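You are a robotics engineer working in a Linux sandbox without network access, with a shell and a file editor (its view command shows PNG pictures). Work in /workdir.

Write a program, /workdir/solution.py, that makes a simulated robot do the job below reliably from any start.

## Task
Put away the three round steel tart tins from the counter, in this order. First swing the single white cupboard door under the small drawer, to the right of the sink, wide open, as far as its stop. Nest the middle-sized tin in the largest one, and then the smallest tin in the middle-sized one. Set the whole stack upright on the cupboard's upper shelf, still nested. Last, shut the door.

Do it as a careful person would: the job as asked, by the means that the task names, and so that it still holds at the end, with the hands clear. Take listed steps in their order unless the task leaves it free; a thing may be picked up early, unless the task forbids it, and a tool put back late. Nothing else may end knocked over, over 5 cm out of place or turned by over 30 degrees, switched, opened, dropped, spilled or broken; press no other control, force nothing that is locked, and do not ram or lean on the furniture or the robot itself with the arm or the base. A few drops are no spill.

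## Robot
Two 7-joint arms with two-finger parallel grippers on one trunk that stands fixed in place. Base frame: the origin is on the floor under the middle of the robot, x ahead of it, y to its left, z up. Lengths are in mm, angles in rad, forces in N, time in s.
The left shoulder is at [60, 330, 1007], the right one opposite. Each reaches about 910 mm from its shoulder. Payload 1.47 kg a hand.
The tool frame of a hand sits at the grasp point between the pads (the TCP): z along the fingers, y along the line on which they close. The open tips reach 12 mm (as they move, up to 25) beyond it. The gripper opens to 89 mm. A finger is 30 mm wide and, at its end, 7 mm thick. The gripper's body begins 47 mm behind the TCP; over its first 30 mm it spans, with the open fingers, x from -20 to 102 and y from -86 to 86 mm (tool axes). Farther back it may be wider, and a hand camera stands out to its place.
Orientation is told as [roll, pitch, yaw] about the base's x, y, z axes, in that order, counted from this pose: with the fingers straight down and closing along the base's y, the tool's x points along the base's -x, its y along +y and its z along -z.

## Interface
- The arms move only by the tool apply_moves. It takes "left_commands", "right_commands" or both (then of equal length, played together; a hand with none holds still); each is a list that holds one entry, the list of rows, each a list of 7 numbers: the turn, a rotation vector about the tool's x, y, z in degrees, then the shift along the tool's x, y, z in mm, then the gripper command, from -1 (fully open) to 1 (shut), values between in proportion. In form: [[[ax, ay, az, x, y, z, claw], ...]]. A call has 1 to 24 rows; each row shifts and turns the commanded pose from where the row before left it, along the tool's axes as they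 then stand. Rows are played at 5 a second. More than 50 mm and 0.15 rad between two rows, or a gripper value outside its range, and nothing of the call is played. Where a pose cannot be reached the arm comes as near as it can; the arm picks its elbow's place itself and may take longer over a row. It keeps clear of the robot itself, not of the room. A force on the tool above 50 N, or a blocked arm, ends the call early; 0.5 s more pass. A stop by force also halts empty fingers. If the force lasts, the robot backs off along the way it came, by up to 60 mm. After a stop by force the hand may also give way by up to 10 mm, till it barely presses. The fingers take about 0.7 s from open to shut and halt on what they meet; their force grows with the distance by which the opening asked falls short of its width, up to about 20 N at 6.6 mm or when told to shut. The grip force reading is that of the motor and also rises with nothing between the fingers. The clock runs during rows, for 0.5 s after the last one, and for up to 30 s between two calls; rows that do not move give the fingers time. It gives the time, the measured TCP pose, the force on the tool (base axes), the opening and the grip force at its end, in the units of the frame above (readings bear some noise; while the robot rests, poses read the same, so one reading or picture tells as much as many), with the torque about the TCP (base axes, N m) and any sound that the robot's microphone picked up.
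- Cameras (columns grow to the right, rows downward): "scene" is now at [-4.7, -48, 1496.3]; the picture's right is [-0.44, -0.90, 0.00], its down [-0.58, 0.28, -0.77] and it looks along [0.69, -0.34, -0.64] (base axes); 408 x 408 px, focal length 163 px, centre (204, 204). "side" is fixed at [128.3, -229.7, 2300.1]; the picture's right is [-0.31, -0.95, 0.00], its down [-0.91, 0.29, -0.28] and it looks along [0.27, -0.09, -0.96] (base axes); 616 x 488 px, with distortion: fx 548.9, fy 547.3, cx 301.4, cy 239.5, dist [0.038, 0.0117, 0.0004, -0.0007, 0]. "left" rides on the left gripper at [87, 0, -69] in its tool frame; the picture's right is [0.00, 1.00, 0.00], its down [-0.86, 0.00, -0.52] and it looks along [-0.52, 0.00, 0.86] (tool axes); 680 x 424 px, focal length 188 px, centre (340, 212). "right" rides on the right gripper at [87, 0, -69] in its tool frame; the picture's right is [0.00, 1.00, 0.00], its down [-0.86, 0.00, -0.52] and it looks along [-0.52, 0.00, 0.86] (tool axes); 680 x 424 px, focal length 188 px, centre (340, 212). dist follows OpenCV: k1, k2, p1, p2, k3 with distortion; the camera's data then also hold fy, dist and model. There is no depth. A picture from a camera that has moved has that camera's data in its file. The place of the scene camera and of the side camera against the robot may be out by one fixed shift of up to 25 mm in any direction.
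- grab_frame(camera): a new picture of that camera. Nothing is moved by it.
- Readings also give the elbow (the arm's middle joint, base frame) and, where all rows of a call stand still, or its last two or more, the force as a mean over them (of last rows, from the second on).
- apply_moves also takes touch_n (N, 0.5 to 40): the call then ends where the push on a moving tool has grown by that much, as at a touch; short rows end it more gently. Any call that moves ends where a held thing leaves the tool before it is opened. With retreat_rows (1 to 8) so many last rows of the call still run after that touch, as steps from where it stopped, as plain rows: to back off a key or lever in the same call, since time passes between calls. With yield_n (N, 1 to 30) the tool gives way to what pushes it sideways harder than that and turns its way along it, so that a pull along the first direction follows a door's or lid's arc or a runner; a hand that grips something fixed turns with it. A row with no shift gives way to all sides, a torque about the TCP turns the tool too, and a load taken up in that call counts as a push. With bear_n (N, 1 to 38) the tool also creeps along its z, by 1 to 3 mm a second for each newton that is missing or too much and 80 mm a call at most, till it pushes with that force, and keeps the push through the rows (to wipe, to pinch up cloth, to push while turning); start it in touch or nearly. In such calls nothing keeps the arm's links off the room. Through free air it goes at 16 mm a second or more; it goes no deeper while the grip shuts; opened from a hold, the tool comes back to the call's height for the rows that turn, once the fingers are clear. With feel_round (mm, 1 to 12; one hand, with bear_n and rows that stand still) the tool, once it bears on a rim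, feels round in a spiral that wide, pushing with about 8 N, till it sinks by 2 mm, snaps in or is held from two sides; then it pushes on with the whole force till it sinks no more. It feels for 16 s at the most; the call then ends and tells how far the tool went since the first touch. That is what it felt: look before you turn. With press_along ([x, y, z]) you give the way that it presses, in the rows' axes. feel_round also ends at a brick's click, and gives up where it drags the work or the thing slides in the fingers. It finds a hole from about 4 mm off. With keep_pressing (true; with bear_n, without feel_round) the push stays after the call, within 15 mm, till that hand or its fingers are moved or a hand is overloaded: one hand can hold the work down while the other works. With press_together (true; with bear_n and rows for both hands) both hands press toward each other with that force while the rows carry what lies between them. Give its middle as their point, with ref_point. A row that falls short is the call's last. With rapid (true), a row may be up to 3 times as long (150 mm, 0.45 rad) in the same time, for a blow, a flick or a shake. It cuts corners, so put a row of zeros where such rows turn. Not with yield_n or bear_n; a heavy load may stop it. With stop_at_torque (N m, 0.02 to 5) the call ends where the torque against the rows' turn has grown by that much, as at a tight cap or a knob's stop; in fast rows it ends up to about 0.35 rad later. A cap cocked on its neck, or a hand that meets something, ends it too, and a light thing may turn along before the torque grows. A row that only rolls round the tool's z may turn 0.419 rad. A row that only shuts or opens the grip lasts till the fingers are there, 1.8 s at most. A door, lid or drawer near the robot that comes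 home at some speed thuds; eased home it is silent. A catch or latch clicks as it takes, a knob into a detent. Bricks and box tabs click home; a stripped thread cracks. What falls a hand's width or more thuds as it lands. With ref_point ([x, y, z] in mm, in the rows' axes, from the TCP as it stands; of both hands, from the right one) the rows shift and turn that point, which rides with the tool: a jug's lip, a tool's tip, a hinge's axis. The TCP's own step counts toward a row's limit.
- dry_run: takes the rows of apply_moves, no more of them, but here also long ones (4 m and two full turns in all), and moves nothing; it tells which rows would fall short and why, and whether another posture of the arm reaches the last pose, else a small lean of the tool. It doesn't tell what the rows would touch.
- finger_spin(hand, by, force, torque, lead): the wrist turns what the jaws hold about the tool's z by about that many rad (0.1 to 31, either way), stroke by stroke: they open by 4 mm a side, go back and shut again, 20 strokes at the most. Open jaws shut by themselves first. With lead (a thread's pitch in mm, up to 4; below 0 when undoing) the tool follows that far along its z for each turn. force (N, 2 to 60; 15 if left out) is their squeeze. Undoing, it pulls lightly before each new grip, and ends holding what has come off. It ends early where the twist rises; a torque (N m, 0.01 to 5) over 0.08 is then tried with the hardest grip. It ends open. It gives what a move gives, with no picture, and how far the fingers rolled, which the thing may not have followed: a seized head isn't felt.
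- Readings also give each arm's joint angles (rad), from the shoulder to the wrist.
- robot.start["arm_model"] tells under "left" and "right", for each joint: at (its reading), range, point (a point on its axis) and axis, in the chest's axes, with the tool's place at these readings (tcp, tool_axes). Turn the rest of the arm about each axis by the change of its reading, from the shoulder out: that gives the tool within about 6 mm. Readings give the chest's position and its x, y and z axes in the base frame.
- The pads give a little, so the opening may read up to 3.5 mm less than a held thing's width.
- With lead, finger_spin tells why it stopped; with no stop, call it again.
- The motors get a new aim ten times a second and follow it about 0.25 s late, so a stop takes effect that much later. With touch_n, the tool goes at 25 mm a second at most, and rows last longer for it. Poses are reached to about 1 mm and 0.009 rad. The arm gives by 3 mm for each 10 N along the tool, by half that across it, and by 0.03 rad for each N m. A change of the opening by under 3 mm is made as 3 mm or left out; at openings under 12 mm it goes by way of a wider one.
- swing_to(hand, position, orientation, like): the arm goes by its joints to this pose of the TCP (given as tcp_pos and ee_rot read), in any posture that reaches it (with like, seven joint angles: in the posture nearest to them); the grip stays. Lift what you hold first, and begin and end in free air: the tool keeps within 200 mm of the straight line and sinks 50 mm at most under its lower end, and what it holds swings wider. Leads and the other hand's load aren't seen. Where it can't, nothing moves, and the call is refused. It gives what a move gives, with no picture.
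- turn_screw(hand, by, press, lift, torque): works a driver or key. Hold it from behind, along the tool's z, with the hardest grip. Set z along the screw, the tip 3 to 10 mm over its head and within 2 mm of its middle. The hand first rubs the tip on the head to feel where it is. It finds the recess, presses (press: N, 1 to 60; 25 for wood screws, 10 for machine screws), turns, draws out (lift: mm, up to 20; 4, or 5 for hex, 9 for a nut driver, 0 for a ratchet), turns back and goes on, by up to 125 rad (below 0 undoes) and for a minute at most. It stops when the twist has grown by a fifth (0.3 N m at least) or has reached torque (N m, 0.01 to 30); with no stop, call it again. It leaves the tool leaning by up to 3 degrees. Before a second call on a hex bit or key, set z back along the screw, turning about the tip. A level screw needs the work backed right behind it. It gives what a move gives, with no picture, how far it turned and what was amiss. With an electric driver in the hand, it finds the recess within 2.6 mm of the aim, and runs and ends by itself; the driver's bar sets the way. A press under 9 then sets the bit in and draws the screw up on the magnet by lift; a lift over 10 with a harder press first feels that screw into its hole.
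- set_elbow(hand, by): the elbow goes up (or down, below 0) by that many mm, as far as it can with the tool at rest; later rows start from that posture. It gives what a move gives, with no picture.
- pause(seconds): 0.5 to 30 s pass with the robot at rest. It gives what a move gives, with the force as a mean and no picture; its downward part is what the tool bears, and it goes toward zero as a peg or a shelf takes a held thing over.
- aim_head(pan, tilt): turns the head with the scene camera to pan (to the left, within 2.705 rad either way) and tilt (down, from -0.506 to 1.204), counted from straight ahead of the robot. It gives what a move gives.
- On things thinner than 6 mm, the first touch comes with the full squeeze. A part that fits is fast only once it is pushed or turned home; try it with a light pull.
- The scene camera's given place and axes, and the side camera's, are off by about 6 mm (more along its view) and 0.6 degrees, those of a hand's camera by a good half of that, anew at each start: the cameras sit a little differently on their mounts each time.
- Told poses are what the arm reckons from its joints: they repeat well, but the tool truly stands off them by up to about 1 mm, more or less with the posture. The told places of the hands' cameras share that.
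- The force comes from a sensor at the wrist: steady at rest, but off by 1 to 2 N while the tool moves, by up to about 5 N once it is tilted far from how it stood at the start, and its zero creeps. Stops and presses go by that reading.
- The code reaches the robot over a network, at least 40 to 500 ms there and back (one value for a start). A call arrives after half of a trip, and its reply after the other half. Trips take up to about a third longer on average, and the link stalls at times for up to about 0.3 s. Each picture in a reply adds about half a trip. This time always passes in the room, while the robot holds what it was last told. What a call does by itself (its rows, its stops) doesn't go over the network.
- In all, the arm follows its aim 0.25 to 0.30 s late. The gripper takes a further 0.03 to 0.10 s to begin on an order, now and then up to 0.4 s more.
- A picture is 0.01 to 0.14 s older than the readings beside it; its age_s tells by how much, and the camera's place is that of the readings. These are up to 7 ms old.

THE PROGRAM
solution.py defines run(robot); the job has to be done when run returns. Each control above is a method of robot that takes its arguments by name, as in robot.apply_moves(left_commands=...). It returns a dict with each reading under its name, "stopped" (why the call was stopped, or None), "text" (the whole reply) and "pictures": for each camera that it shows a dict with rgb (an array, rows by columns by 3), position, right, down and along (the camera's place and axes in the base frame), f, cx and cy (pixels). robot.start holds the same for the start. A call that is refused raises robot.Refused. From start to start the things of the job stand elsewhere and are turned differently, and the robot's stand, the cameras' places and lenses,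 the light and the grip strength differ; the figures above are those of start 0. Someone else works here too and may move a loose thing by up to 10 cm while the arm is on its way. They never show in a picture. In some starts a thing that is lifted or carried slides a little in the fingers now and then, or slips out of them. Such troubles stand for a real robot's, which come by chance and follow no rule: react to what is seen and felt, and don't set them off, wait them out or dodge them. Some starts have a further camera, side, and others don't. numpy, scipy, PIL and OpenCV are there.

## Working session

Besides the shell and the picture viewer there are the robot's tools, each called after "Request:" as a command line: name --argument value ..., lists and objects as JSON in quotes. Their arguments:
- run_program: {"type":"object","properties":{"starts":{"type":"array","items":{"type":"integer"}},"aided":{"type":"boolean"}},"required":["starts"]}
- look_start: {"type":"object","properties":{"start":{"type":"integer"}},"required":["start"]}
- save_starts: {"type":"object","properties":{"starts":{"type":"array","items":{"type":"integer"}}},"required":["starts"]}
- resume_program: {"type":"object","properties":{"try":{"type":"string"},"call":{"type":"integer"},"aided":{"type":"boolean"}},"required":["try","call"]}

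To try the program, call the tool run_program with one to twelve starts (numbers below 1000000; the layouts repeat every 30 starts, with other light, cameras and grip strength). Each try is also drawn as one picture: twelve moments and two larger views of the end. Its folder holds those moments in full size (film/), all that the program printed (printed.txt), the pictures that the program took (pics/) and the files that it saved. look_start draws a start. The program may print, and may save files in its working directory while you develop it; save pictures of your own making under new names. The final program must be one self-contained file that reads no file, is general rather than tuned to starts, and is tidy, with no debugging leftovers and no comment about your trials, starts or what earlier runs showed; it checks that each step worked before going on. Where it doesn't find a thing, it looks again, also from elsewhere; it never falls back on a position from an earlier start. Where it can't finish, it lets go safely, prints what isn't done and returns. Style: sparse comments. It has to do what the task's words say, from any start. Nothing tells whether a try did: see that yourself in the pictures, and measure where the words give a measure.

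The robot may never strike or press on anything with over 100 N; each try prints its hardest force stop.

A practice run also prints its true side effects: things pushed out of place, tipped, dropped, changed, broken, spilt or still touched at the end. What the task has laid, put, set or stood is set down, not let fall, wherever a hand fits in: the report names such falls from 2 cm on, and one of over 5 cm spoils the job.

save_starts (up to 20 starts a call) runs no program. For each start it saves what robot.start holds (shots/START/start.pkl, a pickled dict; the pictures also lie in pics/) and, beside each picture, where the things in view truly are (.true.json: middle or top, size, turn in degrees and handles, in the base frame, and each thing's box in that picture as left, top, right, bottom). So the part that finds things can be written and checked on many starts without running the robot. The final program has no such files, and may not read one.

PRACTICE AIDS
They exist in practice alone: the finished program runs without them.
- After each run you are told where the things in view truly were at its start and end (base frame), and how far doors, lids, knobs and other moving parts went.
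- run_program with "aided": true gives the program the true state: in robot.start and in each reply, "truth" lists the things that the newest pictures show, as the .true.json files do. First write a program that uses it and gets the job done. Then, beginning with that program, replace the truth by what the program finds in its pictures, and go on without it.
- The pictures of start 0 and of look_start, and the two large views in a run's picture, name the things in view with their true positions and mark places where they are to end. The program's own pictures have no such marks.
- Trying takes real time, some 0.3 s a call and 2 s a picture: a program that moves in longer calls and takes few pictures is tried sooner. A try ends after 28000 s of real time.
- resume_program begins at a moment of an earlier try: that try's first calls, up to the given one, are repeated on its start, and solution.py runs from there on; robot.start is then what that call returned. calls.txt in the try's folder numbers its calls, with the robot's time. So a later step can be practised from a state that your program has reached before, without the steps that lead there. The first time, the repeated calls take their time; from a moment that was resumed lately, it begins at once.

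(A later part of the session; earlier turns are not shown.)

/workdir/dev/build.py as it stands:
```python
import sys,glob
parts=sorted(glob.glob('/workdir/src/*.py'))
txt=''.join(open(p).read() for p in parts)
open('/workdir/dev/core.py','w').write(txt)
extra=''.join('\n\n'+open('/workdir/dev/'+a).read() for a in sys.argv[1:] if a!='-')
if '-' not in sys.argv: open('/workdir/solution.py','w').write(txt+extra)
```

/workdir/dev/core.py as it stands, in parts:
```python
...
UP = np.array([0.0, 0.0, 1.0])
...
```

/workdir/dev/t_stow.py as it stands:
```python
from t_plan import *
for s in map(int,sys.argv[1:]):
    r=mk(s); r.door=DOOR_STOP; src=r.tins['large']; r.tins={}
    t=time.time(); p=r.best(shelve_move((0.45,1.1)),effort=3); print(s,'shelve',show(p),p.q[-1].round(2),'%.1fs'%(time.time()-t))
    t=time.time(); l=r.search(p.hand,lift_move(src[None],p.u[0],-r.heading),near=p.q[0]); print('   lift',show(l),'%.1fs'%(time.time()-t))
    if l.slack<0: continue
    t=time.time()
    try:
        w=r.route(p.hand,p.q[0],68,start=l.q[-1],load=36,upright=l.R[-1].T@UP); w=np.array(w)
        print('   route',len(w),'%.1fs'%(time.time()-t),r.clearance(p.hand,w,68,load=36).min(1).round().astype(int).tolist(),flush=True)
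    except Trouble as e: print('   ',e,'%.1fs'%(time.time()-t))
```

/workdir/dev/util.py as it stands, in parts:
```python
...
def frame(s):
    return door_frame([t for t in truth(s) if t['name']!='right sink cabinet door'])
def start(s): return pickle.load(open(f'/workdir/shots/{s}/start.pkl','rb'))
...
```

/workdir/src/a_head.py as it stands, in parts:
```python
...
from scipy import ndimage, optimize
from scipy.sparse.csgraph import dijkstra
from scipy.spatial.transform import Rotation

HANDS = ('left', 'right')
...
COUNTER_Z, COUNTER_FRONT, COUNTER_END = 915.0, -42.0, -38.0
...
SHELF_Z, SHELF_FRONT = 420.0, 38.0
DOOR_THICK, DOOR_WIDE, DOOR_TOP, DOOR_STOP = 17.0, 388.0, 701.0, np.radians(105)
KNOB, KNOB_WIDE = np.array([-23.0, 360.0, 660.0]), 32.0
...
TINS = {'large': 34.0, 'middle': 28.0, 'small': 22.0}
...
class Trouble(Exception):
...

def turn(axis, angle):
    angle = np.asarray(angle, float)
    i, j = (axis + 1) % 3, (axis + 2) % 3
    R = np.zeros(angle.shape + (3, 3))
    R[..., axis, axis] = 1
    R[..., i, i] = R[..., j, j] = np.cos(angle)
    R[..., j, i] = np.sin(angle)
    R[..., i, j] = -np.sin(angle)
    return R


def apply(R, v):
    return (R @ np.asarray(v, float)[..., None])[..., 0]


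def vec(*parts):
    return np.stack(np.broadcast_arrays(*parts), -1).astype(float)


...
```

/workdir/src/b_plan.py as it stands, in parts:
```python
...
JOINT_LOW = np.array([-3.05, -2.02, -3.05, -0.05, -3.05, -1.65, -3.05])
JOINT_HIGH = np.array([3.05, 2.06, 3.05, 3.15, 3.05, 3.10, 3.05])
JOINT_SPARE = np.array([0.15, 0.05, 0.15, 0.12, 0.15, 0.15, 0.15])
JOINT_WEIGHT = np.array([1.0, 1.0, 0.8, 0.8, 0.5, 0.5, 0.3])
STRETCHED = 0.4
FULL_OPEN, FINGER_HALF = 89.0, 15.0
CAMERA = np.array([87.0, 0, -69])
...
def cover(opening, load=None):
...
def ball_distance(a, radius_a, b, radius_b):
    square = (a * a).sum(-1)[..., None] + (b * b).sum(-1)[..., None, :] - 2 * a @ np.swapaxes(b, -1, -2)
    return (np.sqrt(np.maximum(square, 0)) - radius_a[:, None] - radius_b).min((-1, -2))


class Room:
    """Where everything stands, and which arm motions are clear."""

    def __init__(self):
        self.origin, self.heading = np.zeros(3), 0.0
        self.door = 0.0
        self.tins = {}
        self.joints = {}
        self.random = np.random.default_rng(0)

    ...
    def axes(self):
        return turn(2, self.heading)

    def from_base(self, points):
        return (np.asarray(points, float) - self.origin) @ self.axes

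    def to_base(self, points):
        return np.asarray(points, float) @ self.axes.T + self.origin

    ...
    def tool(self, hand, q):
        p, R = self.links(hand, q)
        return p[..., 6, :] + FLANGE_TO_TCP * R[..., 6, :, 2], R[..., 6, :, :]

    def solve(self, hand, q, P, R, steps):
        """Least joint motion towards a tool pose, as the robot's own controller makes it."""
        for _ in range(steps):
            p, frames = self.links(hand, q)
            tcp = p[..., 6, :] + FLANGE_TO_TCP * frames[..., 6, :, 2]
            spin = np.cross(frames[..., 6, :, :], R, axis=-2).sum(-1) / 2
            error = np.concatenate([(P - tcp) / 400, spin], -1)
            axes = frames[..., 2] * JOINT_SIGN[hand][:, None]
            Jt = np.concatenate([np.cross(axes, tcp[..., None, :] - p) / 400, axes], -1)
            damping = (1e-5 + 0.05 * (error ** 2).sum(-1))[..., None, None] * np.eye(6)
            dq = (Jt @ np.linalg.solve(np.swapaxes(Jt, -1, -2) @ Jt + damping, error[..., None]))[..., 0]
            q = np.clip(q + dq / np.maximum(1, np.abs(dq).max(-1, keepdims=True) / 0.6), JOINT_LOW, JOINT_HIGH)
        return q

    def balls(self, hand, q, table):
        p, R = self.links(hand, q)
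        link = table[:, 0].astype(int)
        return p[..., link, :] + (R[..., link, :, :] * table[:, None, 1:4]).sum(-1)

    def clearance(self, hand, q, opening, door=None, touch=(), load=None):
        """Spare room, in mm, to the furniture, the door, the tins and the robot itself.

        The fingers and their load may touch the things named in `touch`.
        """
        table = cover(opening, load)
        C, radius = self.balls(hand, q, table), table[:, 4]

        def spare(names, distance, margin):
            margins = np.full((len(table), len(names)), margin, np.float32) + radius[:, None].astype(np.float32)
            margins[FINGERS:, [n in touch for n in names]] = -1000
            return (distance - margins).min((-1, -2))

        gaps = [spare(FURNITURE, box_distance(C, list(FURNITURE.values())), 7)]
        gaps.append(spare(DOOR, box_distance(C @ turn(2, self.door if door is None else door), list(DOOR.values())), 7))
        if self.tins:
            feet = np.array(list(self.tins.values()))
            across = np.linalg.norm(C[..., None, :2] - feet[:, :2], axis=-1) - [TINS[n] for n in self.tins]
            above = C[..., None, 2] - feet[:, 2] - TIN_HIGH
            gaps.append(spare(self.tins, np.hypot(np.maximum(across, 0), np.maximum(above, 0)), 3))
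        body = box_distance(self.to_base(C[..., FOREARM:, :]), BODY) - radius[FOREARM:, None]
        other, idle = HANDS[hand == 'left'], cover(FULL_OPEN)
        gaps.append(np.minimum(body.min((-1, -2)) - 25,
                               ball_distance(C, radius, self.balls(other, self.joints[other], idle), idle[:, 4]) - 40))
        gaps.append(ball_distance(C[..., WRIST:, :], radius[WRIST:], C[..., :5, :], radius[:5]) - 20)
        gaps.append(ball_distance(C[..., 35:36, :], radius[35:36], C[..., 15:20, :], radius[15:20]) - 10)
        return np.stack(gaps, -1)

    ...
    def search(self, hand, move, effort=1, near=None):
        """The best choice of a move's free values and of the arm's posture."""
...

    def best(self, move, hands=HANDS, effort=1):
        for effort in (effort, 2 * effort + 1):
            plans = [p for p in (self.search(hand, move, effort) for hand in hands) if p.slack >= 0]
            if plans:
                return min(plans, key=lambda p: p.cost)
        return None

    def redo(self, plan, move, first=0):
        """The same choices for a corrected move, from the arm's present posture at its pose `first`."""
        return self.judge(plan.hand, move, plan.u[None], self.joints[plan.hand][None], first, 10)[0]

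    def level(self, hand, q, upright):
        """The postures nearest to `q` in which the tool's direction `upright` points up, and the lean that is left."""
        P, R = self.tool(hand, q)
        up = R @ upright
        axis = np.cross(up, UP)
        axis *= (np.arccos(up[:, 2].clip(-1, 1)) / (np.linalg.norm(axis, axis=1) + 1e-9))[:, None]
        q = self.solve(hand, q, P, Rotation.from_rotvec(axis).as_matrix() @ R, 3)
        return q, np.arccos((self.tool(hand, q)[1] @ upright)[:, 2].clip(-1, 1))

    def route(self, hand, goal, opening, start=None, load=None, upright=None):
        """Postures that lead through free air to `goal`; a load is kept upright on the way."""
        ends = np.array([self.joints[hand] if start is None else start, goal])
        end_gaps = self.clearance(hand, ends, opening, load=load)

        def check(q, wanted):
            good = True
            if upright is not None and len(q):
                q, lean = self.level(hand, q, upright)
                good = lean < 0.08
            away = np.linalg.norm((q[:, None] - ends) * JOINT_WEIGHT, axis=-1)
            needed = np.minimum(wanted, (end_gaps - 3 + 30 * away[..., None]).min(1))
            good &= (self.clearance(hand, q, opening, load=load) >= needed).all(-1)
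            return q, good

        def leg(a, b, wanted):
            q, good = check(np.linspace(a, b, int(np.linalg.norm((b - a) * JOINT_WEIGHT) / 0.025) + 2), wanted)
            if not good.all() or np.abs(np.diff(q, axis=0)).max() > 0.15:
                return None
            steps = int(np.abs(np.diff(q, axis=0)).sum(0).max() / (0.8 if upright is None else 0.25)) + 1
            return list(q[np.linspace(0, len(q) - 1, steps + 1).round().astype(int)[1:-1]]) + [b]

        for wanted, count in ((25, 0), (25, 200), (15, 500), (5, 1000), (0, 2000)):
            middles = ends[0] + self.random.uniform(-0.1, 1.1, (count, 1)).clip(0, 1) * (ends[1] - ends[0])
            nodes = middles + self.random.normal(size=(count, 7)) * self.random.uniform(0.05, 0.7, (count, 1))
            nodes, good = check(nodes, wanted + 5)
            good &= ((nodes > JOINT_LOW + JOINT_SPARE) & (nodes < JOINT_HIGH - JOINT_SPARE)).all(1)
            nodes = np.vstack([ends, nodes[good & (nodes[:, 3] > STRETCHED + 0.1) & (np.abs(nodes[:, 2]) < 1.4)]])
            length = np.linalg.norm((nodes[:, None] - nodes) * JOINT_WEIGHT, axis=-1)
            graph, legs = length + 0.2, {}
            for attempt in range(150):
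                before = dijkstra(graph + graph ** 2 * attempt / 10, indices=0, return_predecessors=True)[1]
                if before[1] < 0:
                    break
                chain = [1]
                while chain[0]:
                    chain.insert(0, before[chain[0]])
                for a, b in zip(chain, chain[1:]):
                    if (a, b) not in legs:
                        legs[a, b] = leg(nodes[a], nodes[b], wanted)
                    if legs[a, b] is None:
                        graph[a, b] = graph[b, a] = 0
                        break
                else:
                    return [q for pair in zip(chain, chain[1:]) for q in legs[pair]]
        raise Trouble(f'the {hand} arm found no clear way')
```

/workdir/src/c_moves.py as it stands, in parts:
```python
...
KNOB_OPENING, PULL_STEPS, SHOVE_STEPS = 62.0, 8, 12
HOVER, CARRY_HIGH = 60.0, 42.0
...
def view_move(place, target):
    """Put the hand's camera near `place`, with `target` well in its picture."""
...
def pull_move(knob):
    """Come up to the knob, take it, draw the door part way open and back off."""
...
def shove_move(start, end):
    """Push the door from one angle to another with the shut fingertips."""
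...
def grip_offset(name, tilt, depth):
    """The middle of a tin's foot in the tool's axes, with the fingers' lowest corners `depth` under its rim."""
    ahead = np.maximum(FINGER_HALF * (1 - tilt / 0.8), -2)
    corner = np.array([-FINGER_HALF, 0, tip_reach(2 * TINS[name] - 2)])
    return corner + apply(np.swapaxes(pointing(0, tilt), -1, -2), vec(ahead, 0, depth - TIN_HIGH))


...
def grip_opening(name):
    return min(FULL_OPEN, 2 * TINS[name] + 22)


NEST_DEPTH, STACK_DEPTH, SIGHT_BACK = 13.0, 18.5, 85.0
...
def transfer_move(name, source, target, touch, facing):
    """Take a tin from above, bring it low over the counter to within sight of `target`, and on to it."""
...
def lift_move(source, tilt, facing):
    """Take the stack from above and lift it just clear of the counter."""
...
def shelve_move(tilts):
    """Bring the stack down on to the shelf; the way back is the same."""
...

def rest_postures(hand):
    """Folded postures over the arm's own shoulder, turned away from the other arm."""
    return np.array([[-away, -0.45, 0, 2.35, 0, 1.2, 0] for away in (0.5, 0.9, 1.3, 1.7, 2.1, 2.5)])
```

```bash
cd /workdir && export OMP_NUM_THREADS=1 && python3 - <<'E'
import re
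p='src/b_plan.py'; s=open(p).read()
old=s[s.index('    def level(self'):s.index('    def route(self')]
new='''    def level(self, hand, q, upright):
        """The postures nearest to `q` in which the tool's direction `upright` points nearly up, and their lean."""
        P, R = self.tool(hand, q)
        up = R @ upright
        axis = np.cross(up, UP)
        excess = np.maximum(np.arccos(up[:, 2].clip(-1, 1)) - CARRY_LEAN / 2, 0)
        axis *= (excess / (np.linalg.norm(axis, axis=1) + 1e-9))[:, None]
        q = self.solve(hand, q, P, Rotation.from_rotvec(axis).as_matrix() @ R, 3, 0.02)
        return q, np.arccos((self.tool(hand, q)[1] @ upright)[:, 2].clip(-1, 1))

'''
s=s.replace(old,new)
s=s.replace("def solve(self, hand, q, P, R, steps):","def solve(self, hand, q, P, R, steps, softness=1e-5):").replace("damping = (1e-5 + 0.05","damping = (softness + 0.05")
s=s.replace("good = lean < 0.08","good = lean < CARRY_LEAN")
s=s.replace("STRETCHED = 0.4\n","STRETCHED, CARRY_LEAN = 0.4, 0.2\n")
s=s.replace("""            nodes = middles + self.random.normal(size=(count, 7)) * self.random.uniform(0.05, 0.7, (count, 1))
""","""            nodes = middles + self.random.normal(size=(count, 7)) * self.random.uniform(0.05, 0.7, (count, 1))
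            P, R = self.tool(hand, middles[::2])
            nodes[::2] = self.solve(hand, nodes[::2], P + self.random.normal([-120, 0, 30], 110, P.shape), R, 8, 0.02)
""")
open(p,'w').write(s)
E
./py dev/build.py - ; (timeout 500 ./py dev/t_stow.py 0 2 3 6 7 13 1 22 > /tmp/a.txt 2>&1 & timeout 500 ./py dev/t_stow.py 17 18 19 24 27 28 29 > /tmp/b.txt 2>&1; wait); cat /tmp/a.txt /tmp/b.txt | grep -v lift
```

```text
0 shelve r c0.3 s26 u[0.76, 0.09, 116.01, 183.38, 88.35, -32.04, 60.04] [-0.54  1.77  0.35  1.35 -0.33 -0.57 -0.47] 1.4s
    the right arm found no clear way 4.3s
2 shelve l c0.3 s26 u[0.76, -0.03, 115.54, 226.06, 101.85, 41.81, 75.77] [-0.41  1.84  0.38  1.1  -0.16 -0.45 -0.5 ] 1.2s
   route 16 0.6s [87, 153, 162, 115, 65, 44, 76, 81, 78, 35, 30, 34, 47, 58, 40, 27]
3 shelve l c1.2 s25 u[0.67, -0.13, 87.5, 267.57, 79.88, -17.89, 47.09] [ 0.37  1.88 -0.26  0.82  0.01 -0.2   0.4 ] 1.2s
    the left arm found no clear way 4.9s
6 shelve r c0.6 s25 u[0.74, 0.15, 109.76, 124.29, 75.85, 38.78, 71.78] [ 0.37  1.88  0.11  0.85  0.56 -0.39 -0.45] 1.2s
   route 13 0.6s [42, 65, 43, 27, 59, 33, 61, 86, 73, 39, 41, 65, 31]
7 shelve l c0.5 s25 u[0.79, -0.43, 114.91, 256.43, 87.43, -56.14, 54.34] [ 0.51  1.84 -0.    1.02  1.14 -0.64 -0.36] 1.2s
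   route 10 1.1s [71, 81, 67, 22, 75, 75, 37, 63, 21, 33]
13 shelve l c0.4 s26 u[0.76, -0.16, 116.01, 266.48, 96.35, -14.5, 38.35] [ 0.15  1.83  0.12  1.03  0.1  -0.49 -0.21] 1.3s
   route 13 1.2s [63, 119, 54, 34, 97, 44, 24, 25, 37, 54, 28, 43, 19]
1 shelve r c0.3 s26 u[0.76, 0.1, 115.09, 205.79, 78.31, -41.66, 75.21] [-0.76  1.75  0.43  1.55 -0.36 -0.63 -0.7 ] 1.3s
    the right arm found no clear way 4.0s
22 shelve r c0.4 s26 u[0.76, 0.06, 115.65, 132.63, 96.85, 22.43, 73.65] [ 0.16  1.83  0.16  1.02  0.33 -0.5  -0.35] 1.3s
   route 11 1.4s [147, 37, 123, 69, 33, 31, 28, 33, 30, 60, 29]
17 shelve r c2.0 s17 u[0.92, -0.13, 78.0, 114.3, 79.03, 44.41, 82.47] [ 0.53  1.83 -0.42  0.81 -0.89  0.68  2.33] 1.4s
   route 7 0.1s [77, 44, 41, 77, 56, 47, 22]
18 shelve r c0.9 s17 u[1.05, 0.04, 115.39, 190.54, 105.19, 48.14, 67.39] [ 0.69  1.77 -0.53  1.1  -1.22  0.57  2.71] 1.4s
   route 8 0.2s [24, 36, 76, 39, 89, 114, 74, 41]
19 shelve r c2.4 s16 u[1.01, -0.05, 77.91, 122.14, 60.49, 13.08, 25.0] [ 0.32  1.93  0.25  0.58 -2.41  0.55  2.44] 1.4s
   route 16 0.6s [41, 55, 68, 87, 117, 69, 44, 38, 44, 53, 61, 60, 61, 75, 42, 8]
24 shelve r c1.3 s18 u[1.02, -0.14, 103.66, 117.0, 85.81, 35.42, 54.45] [ 0.75  1.82 -0.44  0.92 -0.85  0.8   2.48] 1.3s
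   route 7 0.1s [71, 51, 48, 40, 78, 40, 36]
27 shelve r c0.4 s26 u[0.76, 0.07, 115.05, 193.95, 91.86, 56.38, 70.28] [ 0.13  1.8  -0.42  1.4   1.69 -0.34  0.03] 0.8s
   route 12 0.3s [35, 25, 49, 41, 32, 43, 37, 48, 35, 36, 70, 32]
28 shelve l c1.2 s25 u[0.67, -0.13, 87.5, 267.57, 79.88, -17.89, 47.09] [ 0.37  1.88 -0.26  0.82  0.01 -0.2   0.4 ] 1.2s
    the left arm found no clear way 3.8s
29 shelve r c0.6 s25 u[0.74, 0.15, 109.76, 124.29, 75.85, 38.78, 71.78] [ 0.37  1.88  0.11  0.85  0.56 -0.39 -0.45] 1.3s
   route 9 0.1s [48, 85, 113, 118, 101, 95, 34, 49, 31]
```

```bash
cd /workdir && export OMP_NUM_THREADS=1 && python3 - <<'E'
p='src/b_plan.py'; s=open(p).read()
old=s[s.index('    def route(self'):]
new='''    def route(self, hand, goal, opening, start=None, load=None, upright=None):
        """Postures that lead through free air to `goal`; a load is kept upright on the way."""
        ends = np.array([self.joints[hand] if start is None else start, goal])
        end_gaps = self.clearance(hand, ends, opening, load=load)

        def check(q):
            good = ((q > np.minimum(JOINT_LOW + JOINT_SPARE, ends.min(0) - 0.01))
                    & (q < np.maximum(JOINT_HIGH - JOINT_SPARE, ends.max(0) + 0.01))).all(1)
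            good &= q[:, 3] > min(STRETCHED + 0.1, ends[:, 3].min() - 0.01)
            good &= np.abs(q[:, 2]) < max(1.4, np.abs(ends[:, 2]).max() + 0.01)
            if upright is not None:
                q, lean = self.level(hand, q, upright)
                good &= lean < CARRY_LEAN
            needed = np.minimum(wanted, (end_gaps - 3 + 30 * apart(q, ends)[..., None]).min(1))
            return q, good & (self.clearance(hand, q, opening, load=load) >= needed).all(-1)

        def leg(a, b):
            q, good = check(np.linspace(a, b, int(np.linalg.norm((b - a) * JOINT_WEIGHT) / 0.025) + 2))
            if not good.all() or np.abs(np.diff(q, axis=0)).max() > 0.15:
                return None
            steps = int(np.abs(np.diff(q, axis=0)).sum(0).max() / (0.8 if upright is None else 0.35)) + 1
            return list(q[np.linspace(0, len(q) - 1, steps + 1).round().astype(int)[1:-1]]) + [b]

        for wanted, rounds in ((25, 25), (15, 40), (5, 60), (0, 100)):
            chain = ends if leg(*ends) else self.grow(ends, check, rounds)
            if chain is not None:
                break
        else:
            raise Trouble(f'the {hand} arm found no clear way')
        way, at = [], 0
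        while at < len(chain) - 1:
            for to in range(len(chain) - 1, at, -1):
                steps = leg(chain[at], chain[to])
                if steps:
                    break
            way, at = way + (steps or [chain[to]]), to
        return way

    def grow(self, ends, check, rounds):
        """Grow a tree of clear postures from each end until the two meet."""
        nodes, parents = [ends[:1], ends[1:]], [[0], [0]]
        for k in range(2 * rounds):
            side = k % 2
            tree, other = nodes[side], nodes[1 - side]
            aims = ends[0] + self.random.random((60, 1)) * (ends[1] - ends[0])
            aims += self.random.normal(size=aims.shape) * self.random.uniform(0.2, 1.2, (60, 1))
            aims[:15] = other[self.random.integers(len(other), size=15)]
            roots = apart(aims, tree).argmin(1)
            roots[40:] = self.random.integers(len(tree), size=20)
            q, alive = tree[roots], np.arange(len(aims))
            for step in range(1, 13):
                way = aims[alive] - q
                moved, good = check(q + 0.04 * way / (np.linalg.norm(way * JOINT_WEIGHT, axis=1, keepdims=True) + 1e-6))
                good &= np.abs(moved - q).max(1) < 0.15
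                q, alive = moved[good], alive[good]
                if not len(q):
                    break
                if step % 3 == 0:
                    parents[side] += list(roots[alive])
                    roots[alive] = len(nodes[side]) + np.arange(len(q))
                    nodes[side] = np.vstack([nodes[side], q])
            fresh = nodes[side][len(tree):]
            gaps = apart(fresh, other)
            for i in np.argsort(gaps.min(1))[:3]:
                j = gaps[i].argmin()
                q, good = check(np.linspace(fresh[i], other[j], int(gaps[i, j] / 0.03) + 2))
                if good.all() and np.abs(np.diff(q, axis=0)).max() < 0.15:
                    chains = {side: [len(tree) + i], 1 - side: [j]}
                    for end, chain in chains.items():
                        while chain[-1]:
                            chain.append(parents[end][chain[-1]])
                    return np.vstack([nodes[0][chains[0][::-1]], nodes[1][chains[1]]])
        return None


'''
s=s.replace(old,new)
s=s.replace('''class Room:''','''def apart(a, b):
    return cdist(a * JOINT_WEIGHT, b * JOINT_WEIGHT)


class Room:''')
open(p,'w').write(s)
p='src/a_head.py'; s=open(p).read()
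s=s.replace('from scipy.sparse.csgraph import dijkstra\n','from scipy.spatial.distance import cdist\n')
open(p,'w').write(s)
E
./py dev/build.py - ; (timeout 500 ./py dev/t_stow.py 0 2 3 6 7 13 1 22 > /tmp/a.txt 2>&1 & timeout 500 ./py dev/t_stow.py 17 18 19 24 27 28 29 > /tmp/b.txt 2>&1; wait); cat /tmp/a.txt /tmp/b.txt | grep -v lift | cut -c1-170
```

```text
0 shelve r c0.3 s26 u[0.76, 0.09, 116.01, 183.38, 88.35, -32.04, 60.04] [-0.54  1.77  0.35  1.35 -0.33 -0.57 -0.47] 1.5s
   route 9 0.7s [35, 92, 67, 46, 66, 32, 50, 49, 39]
2 shelve l c0.3 s26 u[0.76, -0.03, 115.54, 226.06, 101.85, 41.81, 75.77] [-0.41  1.84  0.38  1.1  -0.16 -0.45 -0.5 ] 1.4s
   route 7 0.4s [32, 149, 70, 46, 33, 66, 27]
3 shelve l c1.2 s25 u[0.67, -0.13, 87.5, 267.57, 79.88, -17.89, 47.09] [ 0.37  1.88 -0.26  0.82  0.01 -0.2   0.4 ] 1.3s
   route 11 0.8s [30, 48, 31, 76, 155, 60, 28, 35, 29, 39, 31]
6 shelve r c0.6 s25 u[0.74, 0.15, 109.76, 124.29, 75.85, 38.78, 71.78] [ 0.37  1.88  0.11  0.85  0.56 -0.39 -0.45] 1.3s
   route 10 0.4s [21, 29, 110, 64, 54, 55, 43, 61, 49, 31]
7 shelve l c0.5 s25 u[0.79, -0.43, 114.91, 256.43, 87.43, -56.14, 54.34] [ 0.51  1.84 -0.    1.02  1.14 -0.64 -0.36] 1.3s
   route 7 0.3s [32, 63, 36, 64, 75, 48, 33]
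13 shelve l c0.4 s26 u[0.76, -0.16, 116.01, 266.48, 96.35, -14.5, 38.35] [ 0.15  1.83  0.12  1.03  0.1  -0.49 -0.21] 1.2s
   route 13 0.8s [22, 34, 44, 55, 88, 47, 43, 76, 57, 34, 32, 57, 19]
1 shelve r c0.3 s26 u[0.76, 0.1, 115.09, 205.79, 78.31, -41.66, 75.21] [-0.76  1.75  0.43  1.55 -0.36 -0.63 -0.7 ] 1.2s
   route 18 3.3s [27, 87, 183, 183, 221, 214, 190, 157, 119, 100, 50, 37, 77, 38, 26, 28, 45, 27]
22 shelve r c0.4 s26 u[0.76, 0.06, 115.65, 132.63, 96.85, 22.43, 73.65] [ 0.16  1.83  0.16  1.02  0.33 -0.5  -0.35] 1.3s
   route 10 0.4s [23, 31, 71, 30, 55, 42, 66, 72, 39, 29]
17 shelve r c2.0 s17 u[0.92, -0.13, 78.0, 114.3, 79.03, 44.41, 82.47] [ 0.53  1.83 -0.42  0.81 -0.89  0.68  2.33] 1.5s
   route 6 0.1s [33, 100, 45, 59, 104, 22]
18 shelve r c0.9 s17 u[1.05, 0.04, 115.39, 190.54, 105.19, 48.14, 67.39] [ 0.69  1.77 -0.53  1.1  -1.22  0.57  2.71] 1.4s
   route 6 0.2s [33, 59, 41, 122, 52, 41]
19 shelve r c2.4 s16 u[1.01, -0.05, 77.91, 122.14, 60.49, 13.08, 25.0] [ 0.32  1.93  0.25  0.58 -2.41  0.55  2.44] 1.2s
   route 8 0.5s [43, 75, 115, 51, 39, 78, 51, 8]
24 shelve r c1.3 s18 u[1.02, -0.14, 103.66, 117.0, 85.81, 35.42, 54.45] [ 0.75  1.82 -0.44  0.92 -0.85  0.8   2.48] 1.2s
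   route 6 0.3s [20, 79, 35, 70, 82, 36]
27 shelve r c0.4 s26 u[0.76, 0.07, 115.05, 193.95, 91.86, 56.38, 70.28] [ 0.13  1.8  -0.42  1.4   1.69 -0.34  0.03] 0.8s
   route 7 0.2s [32, 76, 38, 66, 95, 93, 32]
28 shelve l c1.2 s25 u[0.67, -0.13, 87.5, 267.57, 79.88, -17.89, 47.09] [ 0.37  1.88 -0.26  0.82  0.01 -0.2   0.4 ] 1.3s
   route 11 1.1s [68, 88, 105, 90, 49, 50, 61, 69, 55, 52, 31]
29 shelve r c0.6 s25 u[0.74, 0.15, 109.76, 124.29, 75.85, 38.78, 71.78] [ 0.37  1.88  0.11  0.85  0.56 -0.39 -0.45] 1.3s
   route 8 0.2s [19, 31, 79, 76, 106, 59, 60, 31]
```

```bash
cd /workdir && cat dev/e2.py && ls runs runs/* | head -40 && cat runs/*/printed.txt | head -30 | cut -c1-400; cat shots/6/pics/*right.true.json | head -c 2500
```

```text
def short(rep): return {k: v for k, v in rep.items() if k not in ('text', 'truth', 'pictures') and not any(k.endswith(e) for e in ('tcp_pos', 'ee_rot', 'ft_force', 'moment', 'opening', 'gripper_force', 'angles', 'elbow', 'position', 'axes', 'tilt', 'z of'))}
def run(robot):
    T = robot.start['truth']
    O, th = door_frame(T)
    K = lambda x, y, z: O + Rz(th) @ np.array([x, y, z], float)
    a = Arm(robot, 'right'); b = Arm(robot, 'left')
    b.swing([350, 450, 1200], tool_R(0, 0)); a.last = b.last
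    a.swing(K(-150, 300, 900), tool_R(0.3, 0.7), like=[0.3, 0, 0, 1.2, 0, 0.8, 0]); a.say('pre')
    rep = robot.dry_run(right_commands=[a.rows([(K(-100, 360, 700), tool_R(0, 1.0))])]); print(rep['text'], rep.keys())
    rep = robot.dry_run(right_commands=[a.rows([(K(100, 560, 300), tool_R(0, 1.0))])]); print(rep['text'], rep.keys())
    a.claw = -0.3
    a.go(K(-100, 360, 700), tool_R(0, 1.0)); a.say('near'); robot.grab_frame(camera='right')
    a.go(K(-55, 360, 680), tool_R(0, 1.0)); a.say('near'); robot.grab_frame(camera='right')
    rep = a.go(K(-30, 360, 662), tool_R(0, 1.0), touch_n=4); a.say('at'); print(short(rep)); robot.grab_frame(camera='right')
    rep = a.grip(1); a.say('grip'); print(short(rep)); robot.grab_frame(camera='right')
    p0 = Rz(th).T @ (a.p - O); R0_ = a.R
    for a0, a1 in ((0, 2), (2, 5), (5, 10), (10, 20), (20, 35), (35, 50), (50, 65), (65, 80)):
        poses = [(O + Rz(th + np.radians(d)) @ p0, Rz(np.radians(d)) @ R0_) for d in np.linspace(a0, a1, 6)[1:]]
        rep = a.play(a.rows(poses)); a.say('door %d' % a1); print(short(rep))
        if rep['stopped']: break
    robot.grab_frame(camera='right')
    rep = a.grip(-0.3); a.say('rel')
    a.go(a.p - 50 * a.R[:, 2]); a.say('back')
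    a.go(a.p + [0, 0, 150]); a.say('up')
    b.last = a.last
    b.swing(K(-200, 400, 900), tool_R(-0.3, 0.7), like=[0.3, 0, 0, 1.2, 0, 0.8, 0]); b.say('L')
    b.go(K(-200, 300, 650), tool_R(-0.3, 1.2)); b.say('L'); robot.grab_frame(camera='left'); robot.grab_frame(camera='scene'); robot.grab_frame(camera='side')
    b.go(K(-120, 220, 560), tool_R(-0.4, 1.4)); b.say('L'); robot.grab_frame(camera='left')
runs:
003_start6
004_start6
006_start2
007_start2

runs/003_start6:
calls.txt
film
film.png
pics
printed.txt
solution.py

runs/004_start6:
calls.txt
film
film.png
pics
printed.txt
solution.py

runs/006_start2:
calls.txt
carve.pkl
film
film.png
pics
printed.txt
solution.py

runs/007_start2:
calls.txt
film
film.png
null.pkl
pics
printed.txt
solution.py
<class 'list'> [{'name': 'pan cabinet door', 'centre': [608.0, -64.0, 413.0], 'handles': [[577.0, 102.0, 660.0]], 'moves': 'turns', 'axis': [0.0, 0.0, 1.0], 'pivot': [600.0, -258.0, 125.0], 'now': 0.0, 'shut_open': [0.0, 105.0]}, {'name': 'tart mold', 'centre': [719.0, 49.0, 926.0], 'size': [56.0, 56.0, 22.0], 'yaw': 129.0, 'tilt': 0, 'foot_top_z': [915.0, 937.0]}, {'name': 'tart mold', 'centre': 
time_s: 2.9
left_tcp_pos: [350.5, 450.1, 1200.2]
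left_ee_rot: [0.003, 0.002, -3.14]
left_ft_force: [-0.2, -0.1, 0.1]
left_moment: [0.01, -0.03, 0.01]
left_opening: 88.8
left_gripper_force: 0.1
left_joint angles: [-0.965, -0.489, 0.361, 1.78, 0.176, 1.82, -0.599]
left_elbow: [22.1, 242.1, 1289.0]
right_tcp_pos: [332.1, -207.6, 1169.6]
right_ee_rot: [0.0, 0.0, 0.0]
right_ft_force: [0.1, 0.0, -0.1]
right_moment: [-0.01, 0.01, 0.0]
right_opening: 88.8
right_gripper_force: 0.0
right_joint angles: [1.175, -0.63, -0.445, 1.936, -0.262, 1.78, -2.391]
right_elbow: [29.1, -461.9, 1272.1]
chest position: [-0.2, -0.1, 1006.8]
chest axes: [[1.0, 0.0, 0.0], [0.0, 1.0, 0.0], [0.0, 0.0, 1.0]]
head pan, tilt: [-0.192, 0.97]
dict_keys(['stopped', 'text', 'time_s', 'left_tcp_pos', 'left_ee_rot', 'left_ft_force', 'left_moment', 'left_opening', 'left_gripper_force', 'left_joint angles', 'left_elbow', 'right_tcp_pos', 'right_ee_rot', 'right_ft_force', 'right_moment', 'right_opening', 'right_gripper_force', 'right_joint angles', 'right_elbow', 'chest position', 'chest axes', 'head pan, tilt', 'truth', 'pictures'])
flip t 6.2 p [ 400.4 -199.9 1150. ] rot [0.003, -0.002, 3.14] F [-0.2, 0.1, 0.2] M [-0.01, -0.03, -0.01] op 88.8 gf 0.1 q [-1.   -0.7   0.84  1.82  0.52  1.8  -0.17] el [6.1, -172.0, 1253.0]
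above t 8.9 p [ 698.4 -215.1 1064.3] rot [-0.002, 0.002, 3.14] F [-0.1, 0.0, 0.0] M [0.0, -0.03, 0.0] op 88.8 gf 0.1 q [-2.8  -0.99  2.16  0.36  0.83  1.92  0.03] el [321.1, -283.1, 1143.1]
time_s: 8.9
left_tcp_pos: [349.9, 450.0, 1200.2]
left_ee_rot: [0.003, 0.002, 3.141]
left_ft_force: [-0.3, -0.1, 0.1]
left_moment: [0.0, -0.04, 0.0]
left_opening: 88.8
{"time_s": 0.0, "things": [{"name": "pan cabinet door", "centre": [608.0, -64.0, 413.0], "handles": [[577.0, 102.0, 660.0]], "moves": "turns", "axis": [0.0, 0.0, 1.0], "pivot": [600.0, -258.0, 125.0], "now": 0.0, "shut_open": [0.0, 105.0], "box": [325, 166, 439, 223]}, {"name": "tart mold", "centre": [719.0, 49.0, 926.0], "size": [56.0, 56.0, 22.0], "yaw": 129.0, "tilt": 0, "foot_top_z": [915.0, 937.0]}, {"name": "tart mold", "centre": [761.0, -219.0, 926.0], "size": [68.0, 68.0, 22.0], "yaw": 59.0, "tilt": 0, "foot_top_z": [915.0, 937.0], "box": [324, 299, 348, 321]}, {"name": "tart mold", "centre": [824.0, 33.0, 926.0], "size": [44.0, 44.0, 22.0], "yaw": 61.0, "tilt": 0, "foot_top_z": [915.0, 937.0], "box": [411, 315, 429, 330]}]}
```

```bash
cd /workdir && cat > src/d_arms.py <<'E'
# ---------------------------------------------------------------- driving the arms

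FINGERS_DOWN = np.diag([-1.0, 1.0, -1.0])


class Arms:
    """The robot's controls and readings, in the cupboard's frame."""

    def __init__(self, robot, room):
        self.robot, self.room = robot, room
        self.readings = {}
        self.asked = dict.fromkeys(HANDS, FULL_OPEN)
        self.note(robot.start)

    def note(self, reply):
        self.readings.update(reply)
        self.room.joints = {hand: np.array(self.readings[f'{hand}_joint angles'], float) for hand in HANDS}
        return reply

    def pose(self, hand):
        R = Rotation.from_euler('xyz', self.readings[f'{hand}_ee_rot']).as_matrix() @ FINGERS_DOWN
        return self.room.from_base(self.readings[f'{hand}_tcp_pos']), self.room.axes.T @ R

    def force(self, hand):
        return np.array(self.readings[f'{hand}_ft_force']) @ self.room.axes

    def opening(self, hand):
        return self.readings[f'{hand}_opening']

    def play(self, hand, rows, **options):
        """Play rows of turn and shift; returns why they ended early, if they did."""
        claw = float(np.clip(1 - 2 * self.asked[hand] / FULL_OPEN, -1, 1))
        rows = [[*map(float, row), claw] for row in rows]
        for first in range(0, len(rows), 24):
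            reply = self.note(self.robot.apply_moves(**{f'{hand}_commands': [rows[first:first + 24]]}, **options))
            early = reply['stopped'] or next((key for key in reply if 'out of reach' in key), None)
            if early:
                return early
        return None

    def attempt(self, hand, places, axes=None, step=30.0, **options):
        """Move the tool through poses; returns why it ended early, if it did."""
        p, R = self.pose(hand)
        places = np.reshape(places, (-1, 3))
        rows = []
        for place, goal in zip(places, np.broadcast_to(R if axes is None else axes, (len(places), 3, 3))):
            spin = Rotation.from_matrix(R.T @ goal).as_rotvec()
            count = int(max(np.linalg.norm(place - p) / step, np.linalg.norm(spin) / 0.12)) + 1
            for _ in range(count):
                rows.append([*np.degrees(spin / count), *((place - p) / count @ R)])
                R = R @ Rotation.from_rotvec(spin / count).as_matrix()
            p = place
        return self.play(hand, rows, **options)

    def follow(self, hand, places, axes=None, step=30.0, **options):
        early = self.attempt(hand, places, axes, step, **options)
        if early:
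            raise Trouble(f'the {hand} arm stopped short: {early}')

    def grip(self, hand, opening, **options):
        self.asked[hand] = opening
        self.play(hand, np.zeros((1, 6)), **options)
        return self.opening(hand)

    def swing(self, hand, q):
        p, R = self.room.tool(hand, q)
        angles = Rotation.from_matrix(self.room.axes @ R @ FINGERS_DOWN).as_euler('xyz')
        try:
            reply = self.note(self.robot.swing_to(hand=hand, position=self.room.to_base(p).tolist(),
                                                  orientation=angles.tolist(), like=q.tolist()))
        except self.robot.Refused:
            return self.follow(hand, *self.room.tool(hand, np.linspace(self.room.joints[hand], q, 9)[1:]))
        if reply['stopped']:
            raise Trouble(f'the {hand} arm stopped short: {reply["stopped"]}')

    def travel(self, hand, goal, load=None, upright=None):
        """Go through free air to a posture, planning anew if the arm strays from the way."""
        for _ in range(4):
            for q in self.room.route(hand, goal, self.opening(hand), load=load, upright=upright):
                self.swing(hand, q)
                if np.abs((self.room.joints[hand] - q) * JOINT_WEIGHT).max() > 0.15:
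                    break
            else:
                return
        raise Trouble(f'the {hand} arm would not take the planned posture')

    def park(self, hand):
        if np.abs(self.room.joints[hand] - self.room.rest[hand]).max() > 0.2:
            self.travel(hand, self.room.rest[hand])

    def begin(self, plan, opening):
        """Get the other arm out of the way and this one to the first pose of its plan."""
        self.park(other(plan.hand))
        if opening < self.asked[plan.hand]:
            self.grip(plan.hand, opening)
        self.travel(plan.hand, plan.q[0])
        if opening > self.asked[plan.hand]:
            self.grip(plan.hand, opening)


E
python3 - <<'E'
p='/workdir/src/b_plan.py'; s=open(p).read()
old=s[s.index('    def best(self'):s.index('    def redo(self')]
new='''    def best(self, move, hands=HANDS, effort=1, near=None):
        """The best plan for a move by one arm, with the other one parked."""
        joints = self.joints
        for effort in (effort, 2 * effort + 1):
            plans = []
            for hand in hands:
                self.joints = {**self.rest, hand: joints[hand]}
                plans.append(self.search(hand, move, effort, near))
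            self.joints = joints
            if max(p.slack for p in plans) >= 0:
                return min((p for p in plans if p.slack >= 0), key=lambda p: p.cost)
        return None

    def choose_rest(self):
        """Folded postures over each arm's own shoulder, turned away from the other arm."""
        options = np.array([[-away, -0.45, 0, 2.35, 0, 1.2, 0] for away in (1.3, 0.9, 1.7, 2.1, 0.5, 2.5)])
        for hand in HANDS:
            self.rest[hand] = options[np.minimum(self.clearance(hand, options, FULL_OPEN)[:, 0], 120).argmax()]

'''
s=s.replace(old,new)
s=s.replace("        self.joints = {}\n","        self.joints, self.rest = {}, {}\n")
s=s.replace("other, idle = HANDS[hand == 'left'], cover(FULL_OPEN)\n","idle = cover(FULL_OPEN)\n        idle_balls = self.balls(other(hand), self.joints[other(hand)], idle)\n")
s=s.replace("""        gaps.append(np.minimum(body.min((-1, -2)) - 25,
                               ball_distance(C, radius, self.balls(other, self.joints[other], idle), idle[:, 4]) - 40))""","""        gaps.append(np.minimum(body.min((-1, -2)) - 25, ball_distance(C, radius, idle_balls, idle[:, 4]) - 40))""")
open(p,'w').write(s)
p='/workdir/src/a_head.py'; s=open(p).read()
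s=s.replace("def turn(axis","def other(hand):\n    return HANDS[hand == 'left']\n\n\ndef turn(axis")
open(p,'w').write(s)
p='/workdir/src/c_moves.py'; s=open(p).read()
s=s[:s.index('def rest_postures')]
open(p,'w').write(s)
E
cat > src/f_job.py <<'E'
# ---------------------------------------------------------------- the job

class Job:
    def __init__(self, robot):
        self.room = Room()
        self.arms = Arms(robot, self.room)
        self.eyes = Eyes(robot, self.room, self.arms)
        self.knob = KNOB
        self.nested = []

    @property
    def facing(self):
        return -self.room.heading

    def plan(self, what, move, **options):
        plan = self.room.best(move, **options)
        if plan is None:
            raise Trouble(f'no arm can {what}')
        log('plan', what, plan.hand, 'cost %.1f slack %.0f' % (plan.cost, plan.slack), plan.u.round(2))
        return plan

    def overlook(self, place=(40, 200, 1200), target=(130, 200, COUNTER_Z)):
        plan = self.plan('look over the counter', view_move(np.array(place, float), np.array(target, float)))
        self.arms.begin(plan, FULL_OPEN)
        return plan.hand

    def find_cupboard(self):
        self.eyes.find_cupboard()
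        self.room.choose_rest()
        hand = self.overlook()
        self.eyes.refine_cupboard(hand)
        self.room.tins = self.eyes.find_tins(hand)

    # ------------------------------------------------------------ the door

    def open_door(self):
        self.pull_door()
        self.swing_door(DOOR_STOP)

    def pull_door(self):
        arms, room = self.arms, self.room
        plan = self.plan('reach the knob', pull_move(KNOB))
        hand = plan.hand
        arms.begin(plan, KNOB_OPENING)
        knob = self.eyes.find_knob(hand)
        plan = room.redo(plan, pull_move(knob))
        arms.follow(hand, plan.P[:3], plan.R[:3])
        self.eyes.find_knob(hand)
        log('approach', arms.attempt(hand, plan.P[3], plan.R[3], touch_n=4), arms.pose(hand)[0] - plan.P[3])
        log('knob width', arms.grip(hand, 0), arms.force(hand))
        p, R = arms.pose(hand)
        for angles in np.split(np.linspace(0, plan.u[2], 25)[1:], [1, 2, 4, 12]):
            swing = turn(2, angles)
            arms.follow(hand, apply(swing, p), swing @ R)
            log('pull', np.degrees(angles[-1]), arms.force(hand), arms.opening(hand))
        room.door = plan.u[2]
        arms.grip(hand, KNOB_OPENING)
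        p, R = arms.pose(hand)
        arms.follow(hand, p - 50 * R[:, 2])
        log('posture error', (room.joints[hand] - plan.q[-1]).round(2))

    def swing_door(self, end):
        """Shove the door to an end of its travel, in two shoves if no arm can do it in one."""
        plan = self.room.best(shove_move(self.room.door, end))
        if plan is None:
            half = (self.room.door + end) / 2
            self.shove(self.plan('push the door', shove_move(self.room.door, half)), half, False)
            plan = self.plan('push the door', shove_move(self.room.door, end))
        log('shove', plan.hand, 'cost %.1f slack %.0f' % (plan.cost, plan.slack), plan.u.round(2))
        self.shove(plan, end, True)

    def shove(self, plan, end, home):
        arms, room, hand = self.arms, self.room, plan.hand
        side = 1 if end > room.door else -1
        arms.begin(plan, 0.0)
        self.eyes.see_door(hand)
        arms.follow(hand, plan.P[1:3], plan.R[1:3])
        last = 3 + SHOVE_STEPS
        early = turn(2, -side * 0.07 * home)
        arms.follow(hand, plan.P[3], plan.R[3], step=8)
        arms.follow(hand, [*plan.P[4:last], early @ plan.P[last]], [*plan.R[4:last], early @ plan.R[last]], step=16)
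        log('shoved', arms.force(hand), 'posture error', (room.joints[hand] - plan.q[last]).round(2))
        if home:
            swing = turn(2, side * np.linspace(-0.06, 0.06, 13))
            stopped = arms.attempt(hand, apply(swing, plan.P[last]), swing @ plan.R[last], touch_n=8)
            p = arms.pose(hand)[0]
            log('home', stopped, arms.force(hand), np.degrees(np.arctan2(p[1], p[0]) - np.arctan2(plan.P[last][1], plan.P[last][0])))
        room.door = end
        arms.follow(hand, plan.P[last + 1:], plan.R[last + 1:])
        self.eyes.see_door(hand)

    def shut_door(self):
        self.swing_door(0.0)

    # ------------------------------------------------------------ the tins

    def nest(self, name):
        arms, room = self.arms, self.room
        move = lambda: transfer_move(name, room.tins[name][None], room.tins['large'][None], ('large',), self.facing)
        plan = self.plan(f'carry the {name} tin', move())
        hand = plan.hand
        arms.begin(plan, grip_opening(name))
        room.tins[name] = self.eyes.find_tin(hand, name, room.tins[name])
        plan = room.redo(plan, move())
        arms.follow(hand, plan.P[:2], plan.R[:2])
        self.eyes.find_tin(hand, name, room.tins[name])
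        log('down', arms.attempt(hand, plan.P[2], plan.R[2], touch_n=3), arms.pose(hand)[0] - plan.P[2])
        log('width', arms.grip(hand, 0), arms.force(hand))
        arms.follow(hand, plan.P[3:10], plan.R[3:10], step=20)
        held = self.eyes.find_held(hand, name)
        log('held', held, grip_offset(name, plan.u[0], NEST_DEPTH))
        target = self.eyes.find_tin(hand, 'large', room.tins['large'])
        R = plan.R[-1]
        arms.follow(hand, target + CARRY_HIGH * UP - R @ held, R)
        arms.follow(hand, target + 30 * UP - R @ held, R)
        self.eyes.find_held(hand, name)
        log('into', arms.attempt(hand, target - R @ held, R, touch_n=2), arms.pose(hand)[0] + R @ held - target, arms.force(hand))
        self.eyes.find_held(hand, name)
        arms.grip(hand, 2 * TINS[name] + 8)
        arms.follow(hand, arms.pose(hand)[0] + HOVER * UP)
        log('posture error', (room.joints[hand] - plan.q[-1]).round(2))
        del room.tins[name]
        room.tins['large'] = self.eyes.find_tin(hand, 'large', target)

    def shelve(self):
        arms, room = self.arms, self.room
        source = room.tins.pop('large')
        placing = self.plan('reach the shelf', shelve_move((0.45, 1.1)), effort=3)
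        hand, tilt = placing.hand, placing.u[0]
        room.tins['large'] = source
        plan = self.plan('lift the stack', lift_move(source[None], tilt, self.facing), hands=[hand], near=placing.q[0])
        arms.begin(plan, FULL_OPEN)
        source = self.eyes.find_tin(hand, 'large', source)
        plan = room.redo(plan, lift_move(source[None], tilt, self.facing))
        arms.follow(hand, plan.P[:2], plan.R[:2])
        self.eyes.find_tin(hand, 'large', source)
        log('down', arms.attempt(hand, plan.P[2], plan.R[2], touch_n=3), arms.pose(hand)[0] - plan.P[2])
        log('width', arms.grip(hand, 0), arms.force(hand))
        arms.follow(hand, plan.P[3], plan.R[3], step=15)
        room.tins = {}
        held = self.eyes.find_held(hand, 'large')
        log('held', held, grip_offset('large', tilt, STACK_DEPTH))
        arms.travel(hand, placing.q[0], TINS['large'] + 2, plan.R[3].T @ UP)
        held = self.eyes.find_held(hand, 'large')
        log('held', held)
        arms.follow(hand, placing.P[:4], placing.R[:4], step=20)
        self.eyes.find_held(hand, 'large')
        log('set', arms.attempt(hand, placing.P[4] - 6 * UP, placing.R[4], touch_n=3), arms.pose(hand)[0] - placing.P[4], arms.force(hand))
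        log('posture error', (room.joints[hand] - placing.q[-1]).round(2))
        arms.grip(hand, FULL_OPEN)
        arms.follow(hand, [placing.P[4] + 30 * UP - 10 * placing.R[4][:, 2], placing.P[0]], placing.R[0])
        self.eyes.find_tin(hand, 'large', vec(*placing.u[2:4], SHELF_Z))

    def clear_hands(self):
        for hand in HANDS:
            self.arms.park(hand)


def run(robot):
    job = Job(robot)
    steps = [('find the cupboard', job.find_cupboard),
             ('open the door', job.open_door),
             ('nest the middle-sized tin', lambda: job.nest('middle')),
             ('nest the smallest tin', lambda: job.nest('small')),
             ('set the stack on the shelf', job.shelve),
             ('shut the door', job.shut_door),
             ('clear the hands', job.clear_hands)]
    for index, (_, step) in enumerate(steps):
        try:
            step()
        except (Trouble, robot.Refused) as trouble:
            print(f'Stopped: {trouble}. Not done: ' + ', '.join(name for name, _ in steps[index:]) + '.')
            return
    print('The tins are nested on the shelf and the door is shut.')
E
cat > dev/aided.py <<'E'
import pickle
np.set_printoptions(precision=1, suppress=True, linewidth=170)
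def log(*a): print(*[x.round(2).tolist() if isinstance(x, np.ndarray) else x for x in a], flush=True)
class Eyes:
    def __init__(self, robot, room, arms):
        self.robot, self.room, self.arms = robot, room, arms
        self.log = []
    def grab(self, camera, tag, name=None):
        rep = self.robot.grab_frame(camera=camera)
        self.T = rep['truth']
        self.log.append(dict(tag=tag, name=name, camera=camera, pic=rep['pictures'][camera], truth=self.T, origin=self.room.origin, heading=self.room.heading,
            readings={k: v for k, v in self.arms.readings.items() if k not in ('pictures', 'truth', 'text')}))
        pickle.dump(self.log, open('log.pkl', 'wb'))
    def tins(self):
        out = {}
        for t in self.T:
            if 'tart' in t['name']:
                n = min(TINS, key=lambda n: abs(2 * TINS[n] - t['size'][0]))
                out[n] = self.room.from_base(t['centre']) - 11 * UP
        return out
    def find_cupboard(self):
        d = [t for t in self.robot.start['truth'] if t['name'] == 'pan cabinet door'][0]
        p = np.array(d['pivot']); h = np.array(d['handles'][0])
        th = np.arctan2(h[1] - p[1], h[0] - p[0]) - np.arctan2(360, -23) - np.radians(d['now'])
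        self.room.origin, self.room.heading = np.array([p[0], p[1], 0.0]), np.round(th / np.radians(45)) * np.radians(45)
    def refine_cupboard(self, hand):
        self.grab('scene', 'parked')
    def find_tins(self, hand):
        self.grab(hand, 'over'); log('tins', {k: v.round().tolist() for k, v in self.tins().items()}); return self.tins()
    def find_knob(self, hand):
        self.grab(hand, 'knob'); return KNOB
    def see_door(self, hand):
        self.grab(hand, 'door'); log('door', [t['now'] for t in self.T if t['name'] == 'pan cabinet door'])
    def find_tin(self, hand, name, near):
        self.grab(hand, 'tin', name); log('tins', {k: v.round().tolist() for k, v in self.tins().items()}); return self.tins().get(name, near)
    def find_held(self, hand, name):
        self.grab(hand, 'held', name); p, R = self.arms.pose(hand)
        return (self.tins()[name] - p) @ R
E
./py dev/build.py aided.py && python3 -c "import ast;ast.parse(open('/workdir/solution.py').read())"
```

```text
(no output)
```

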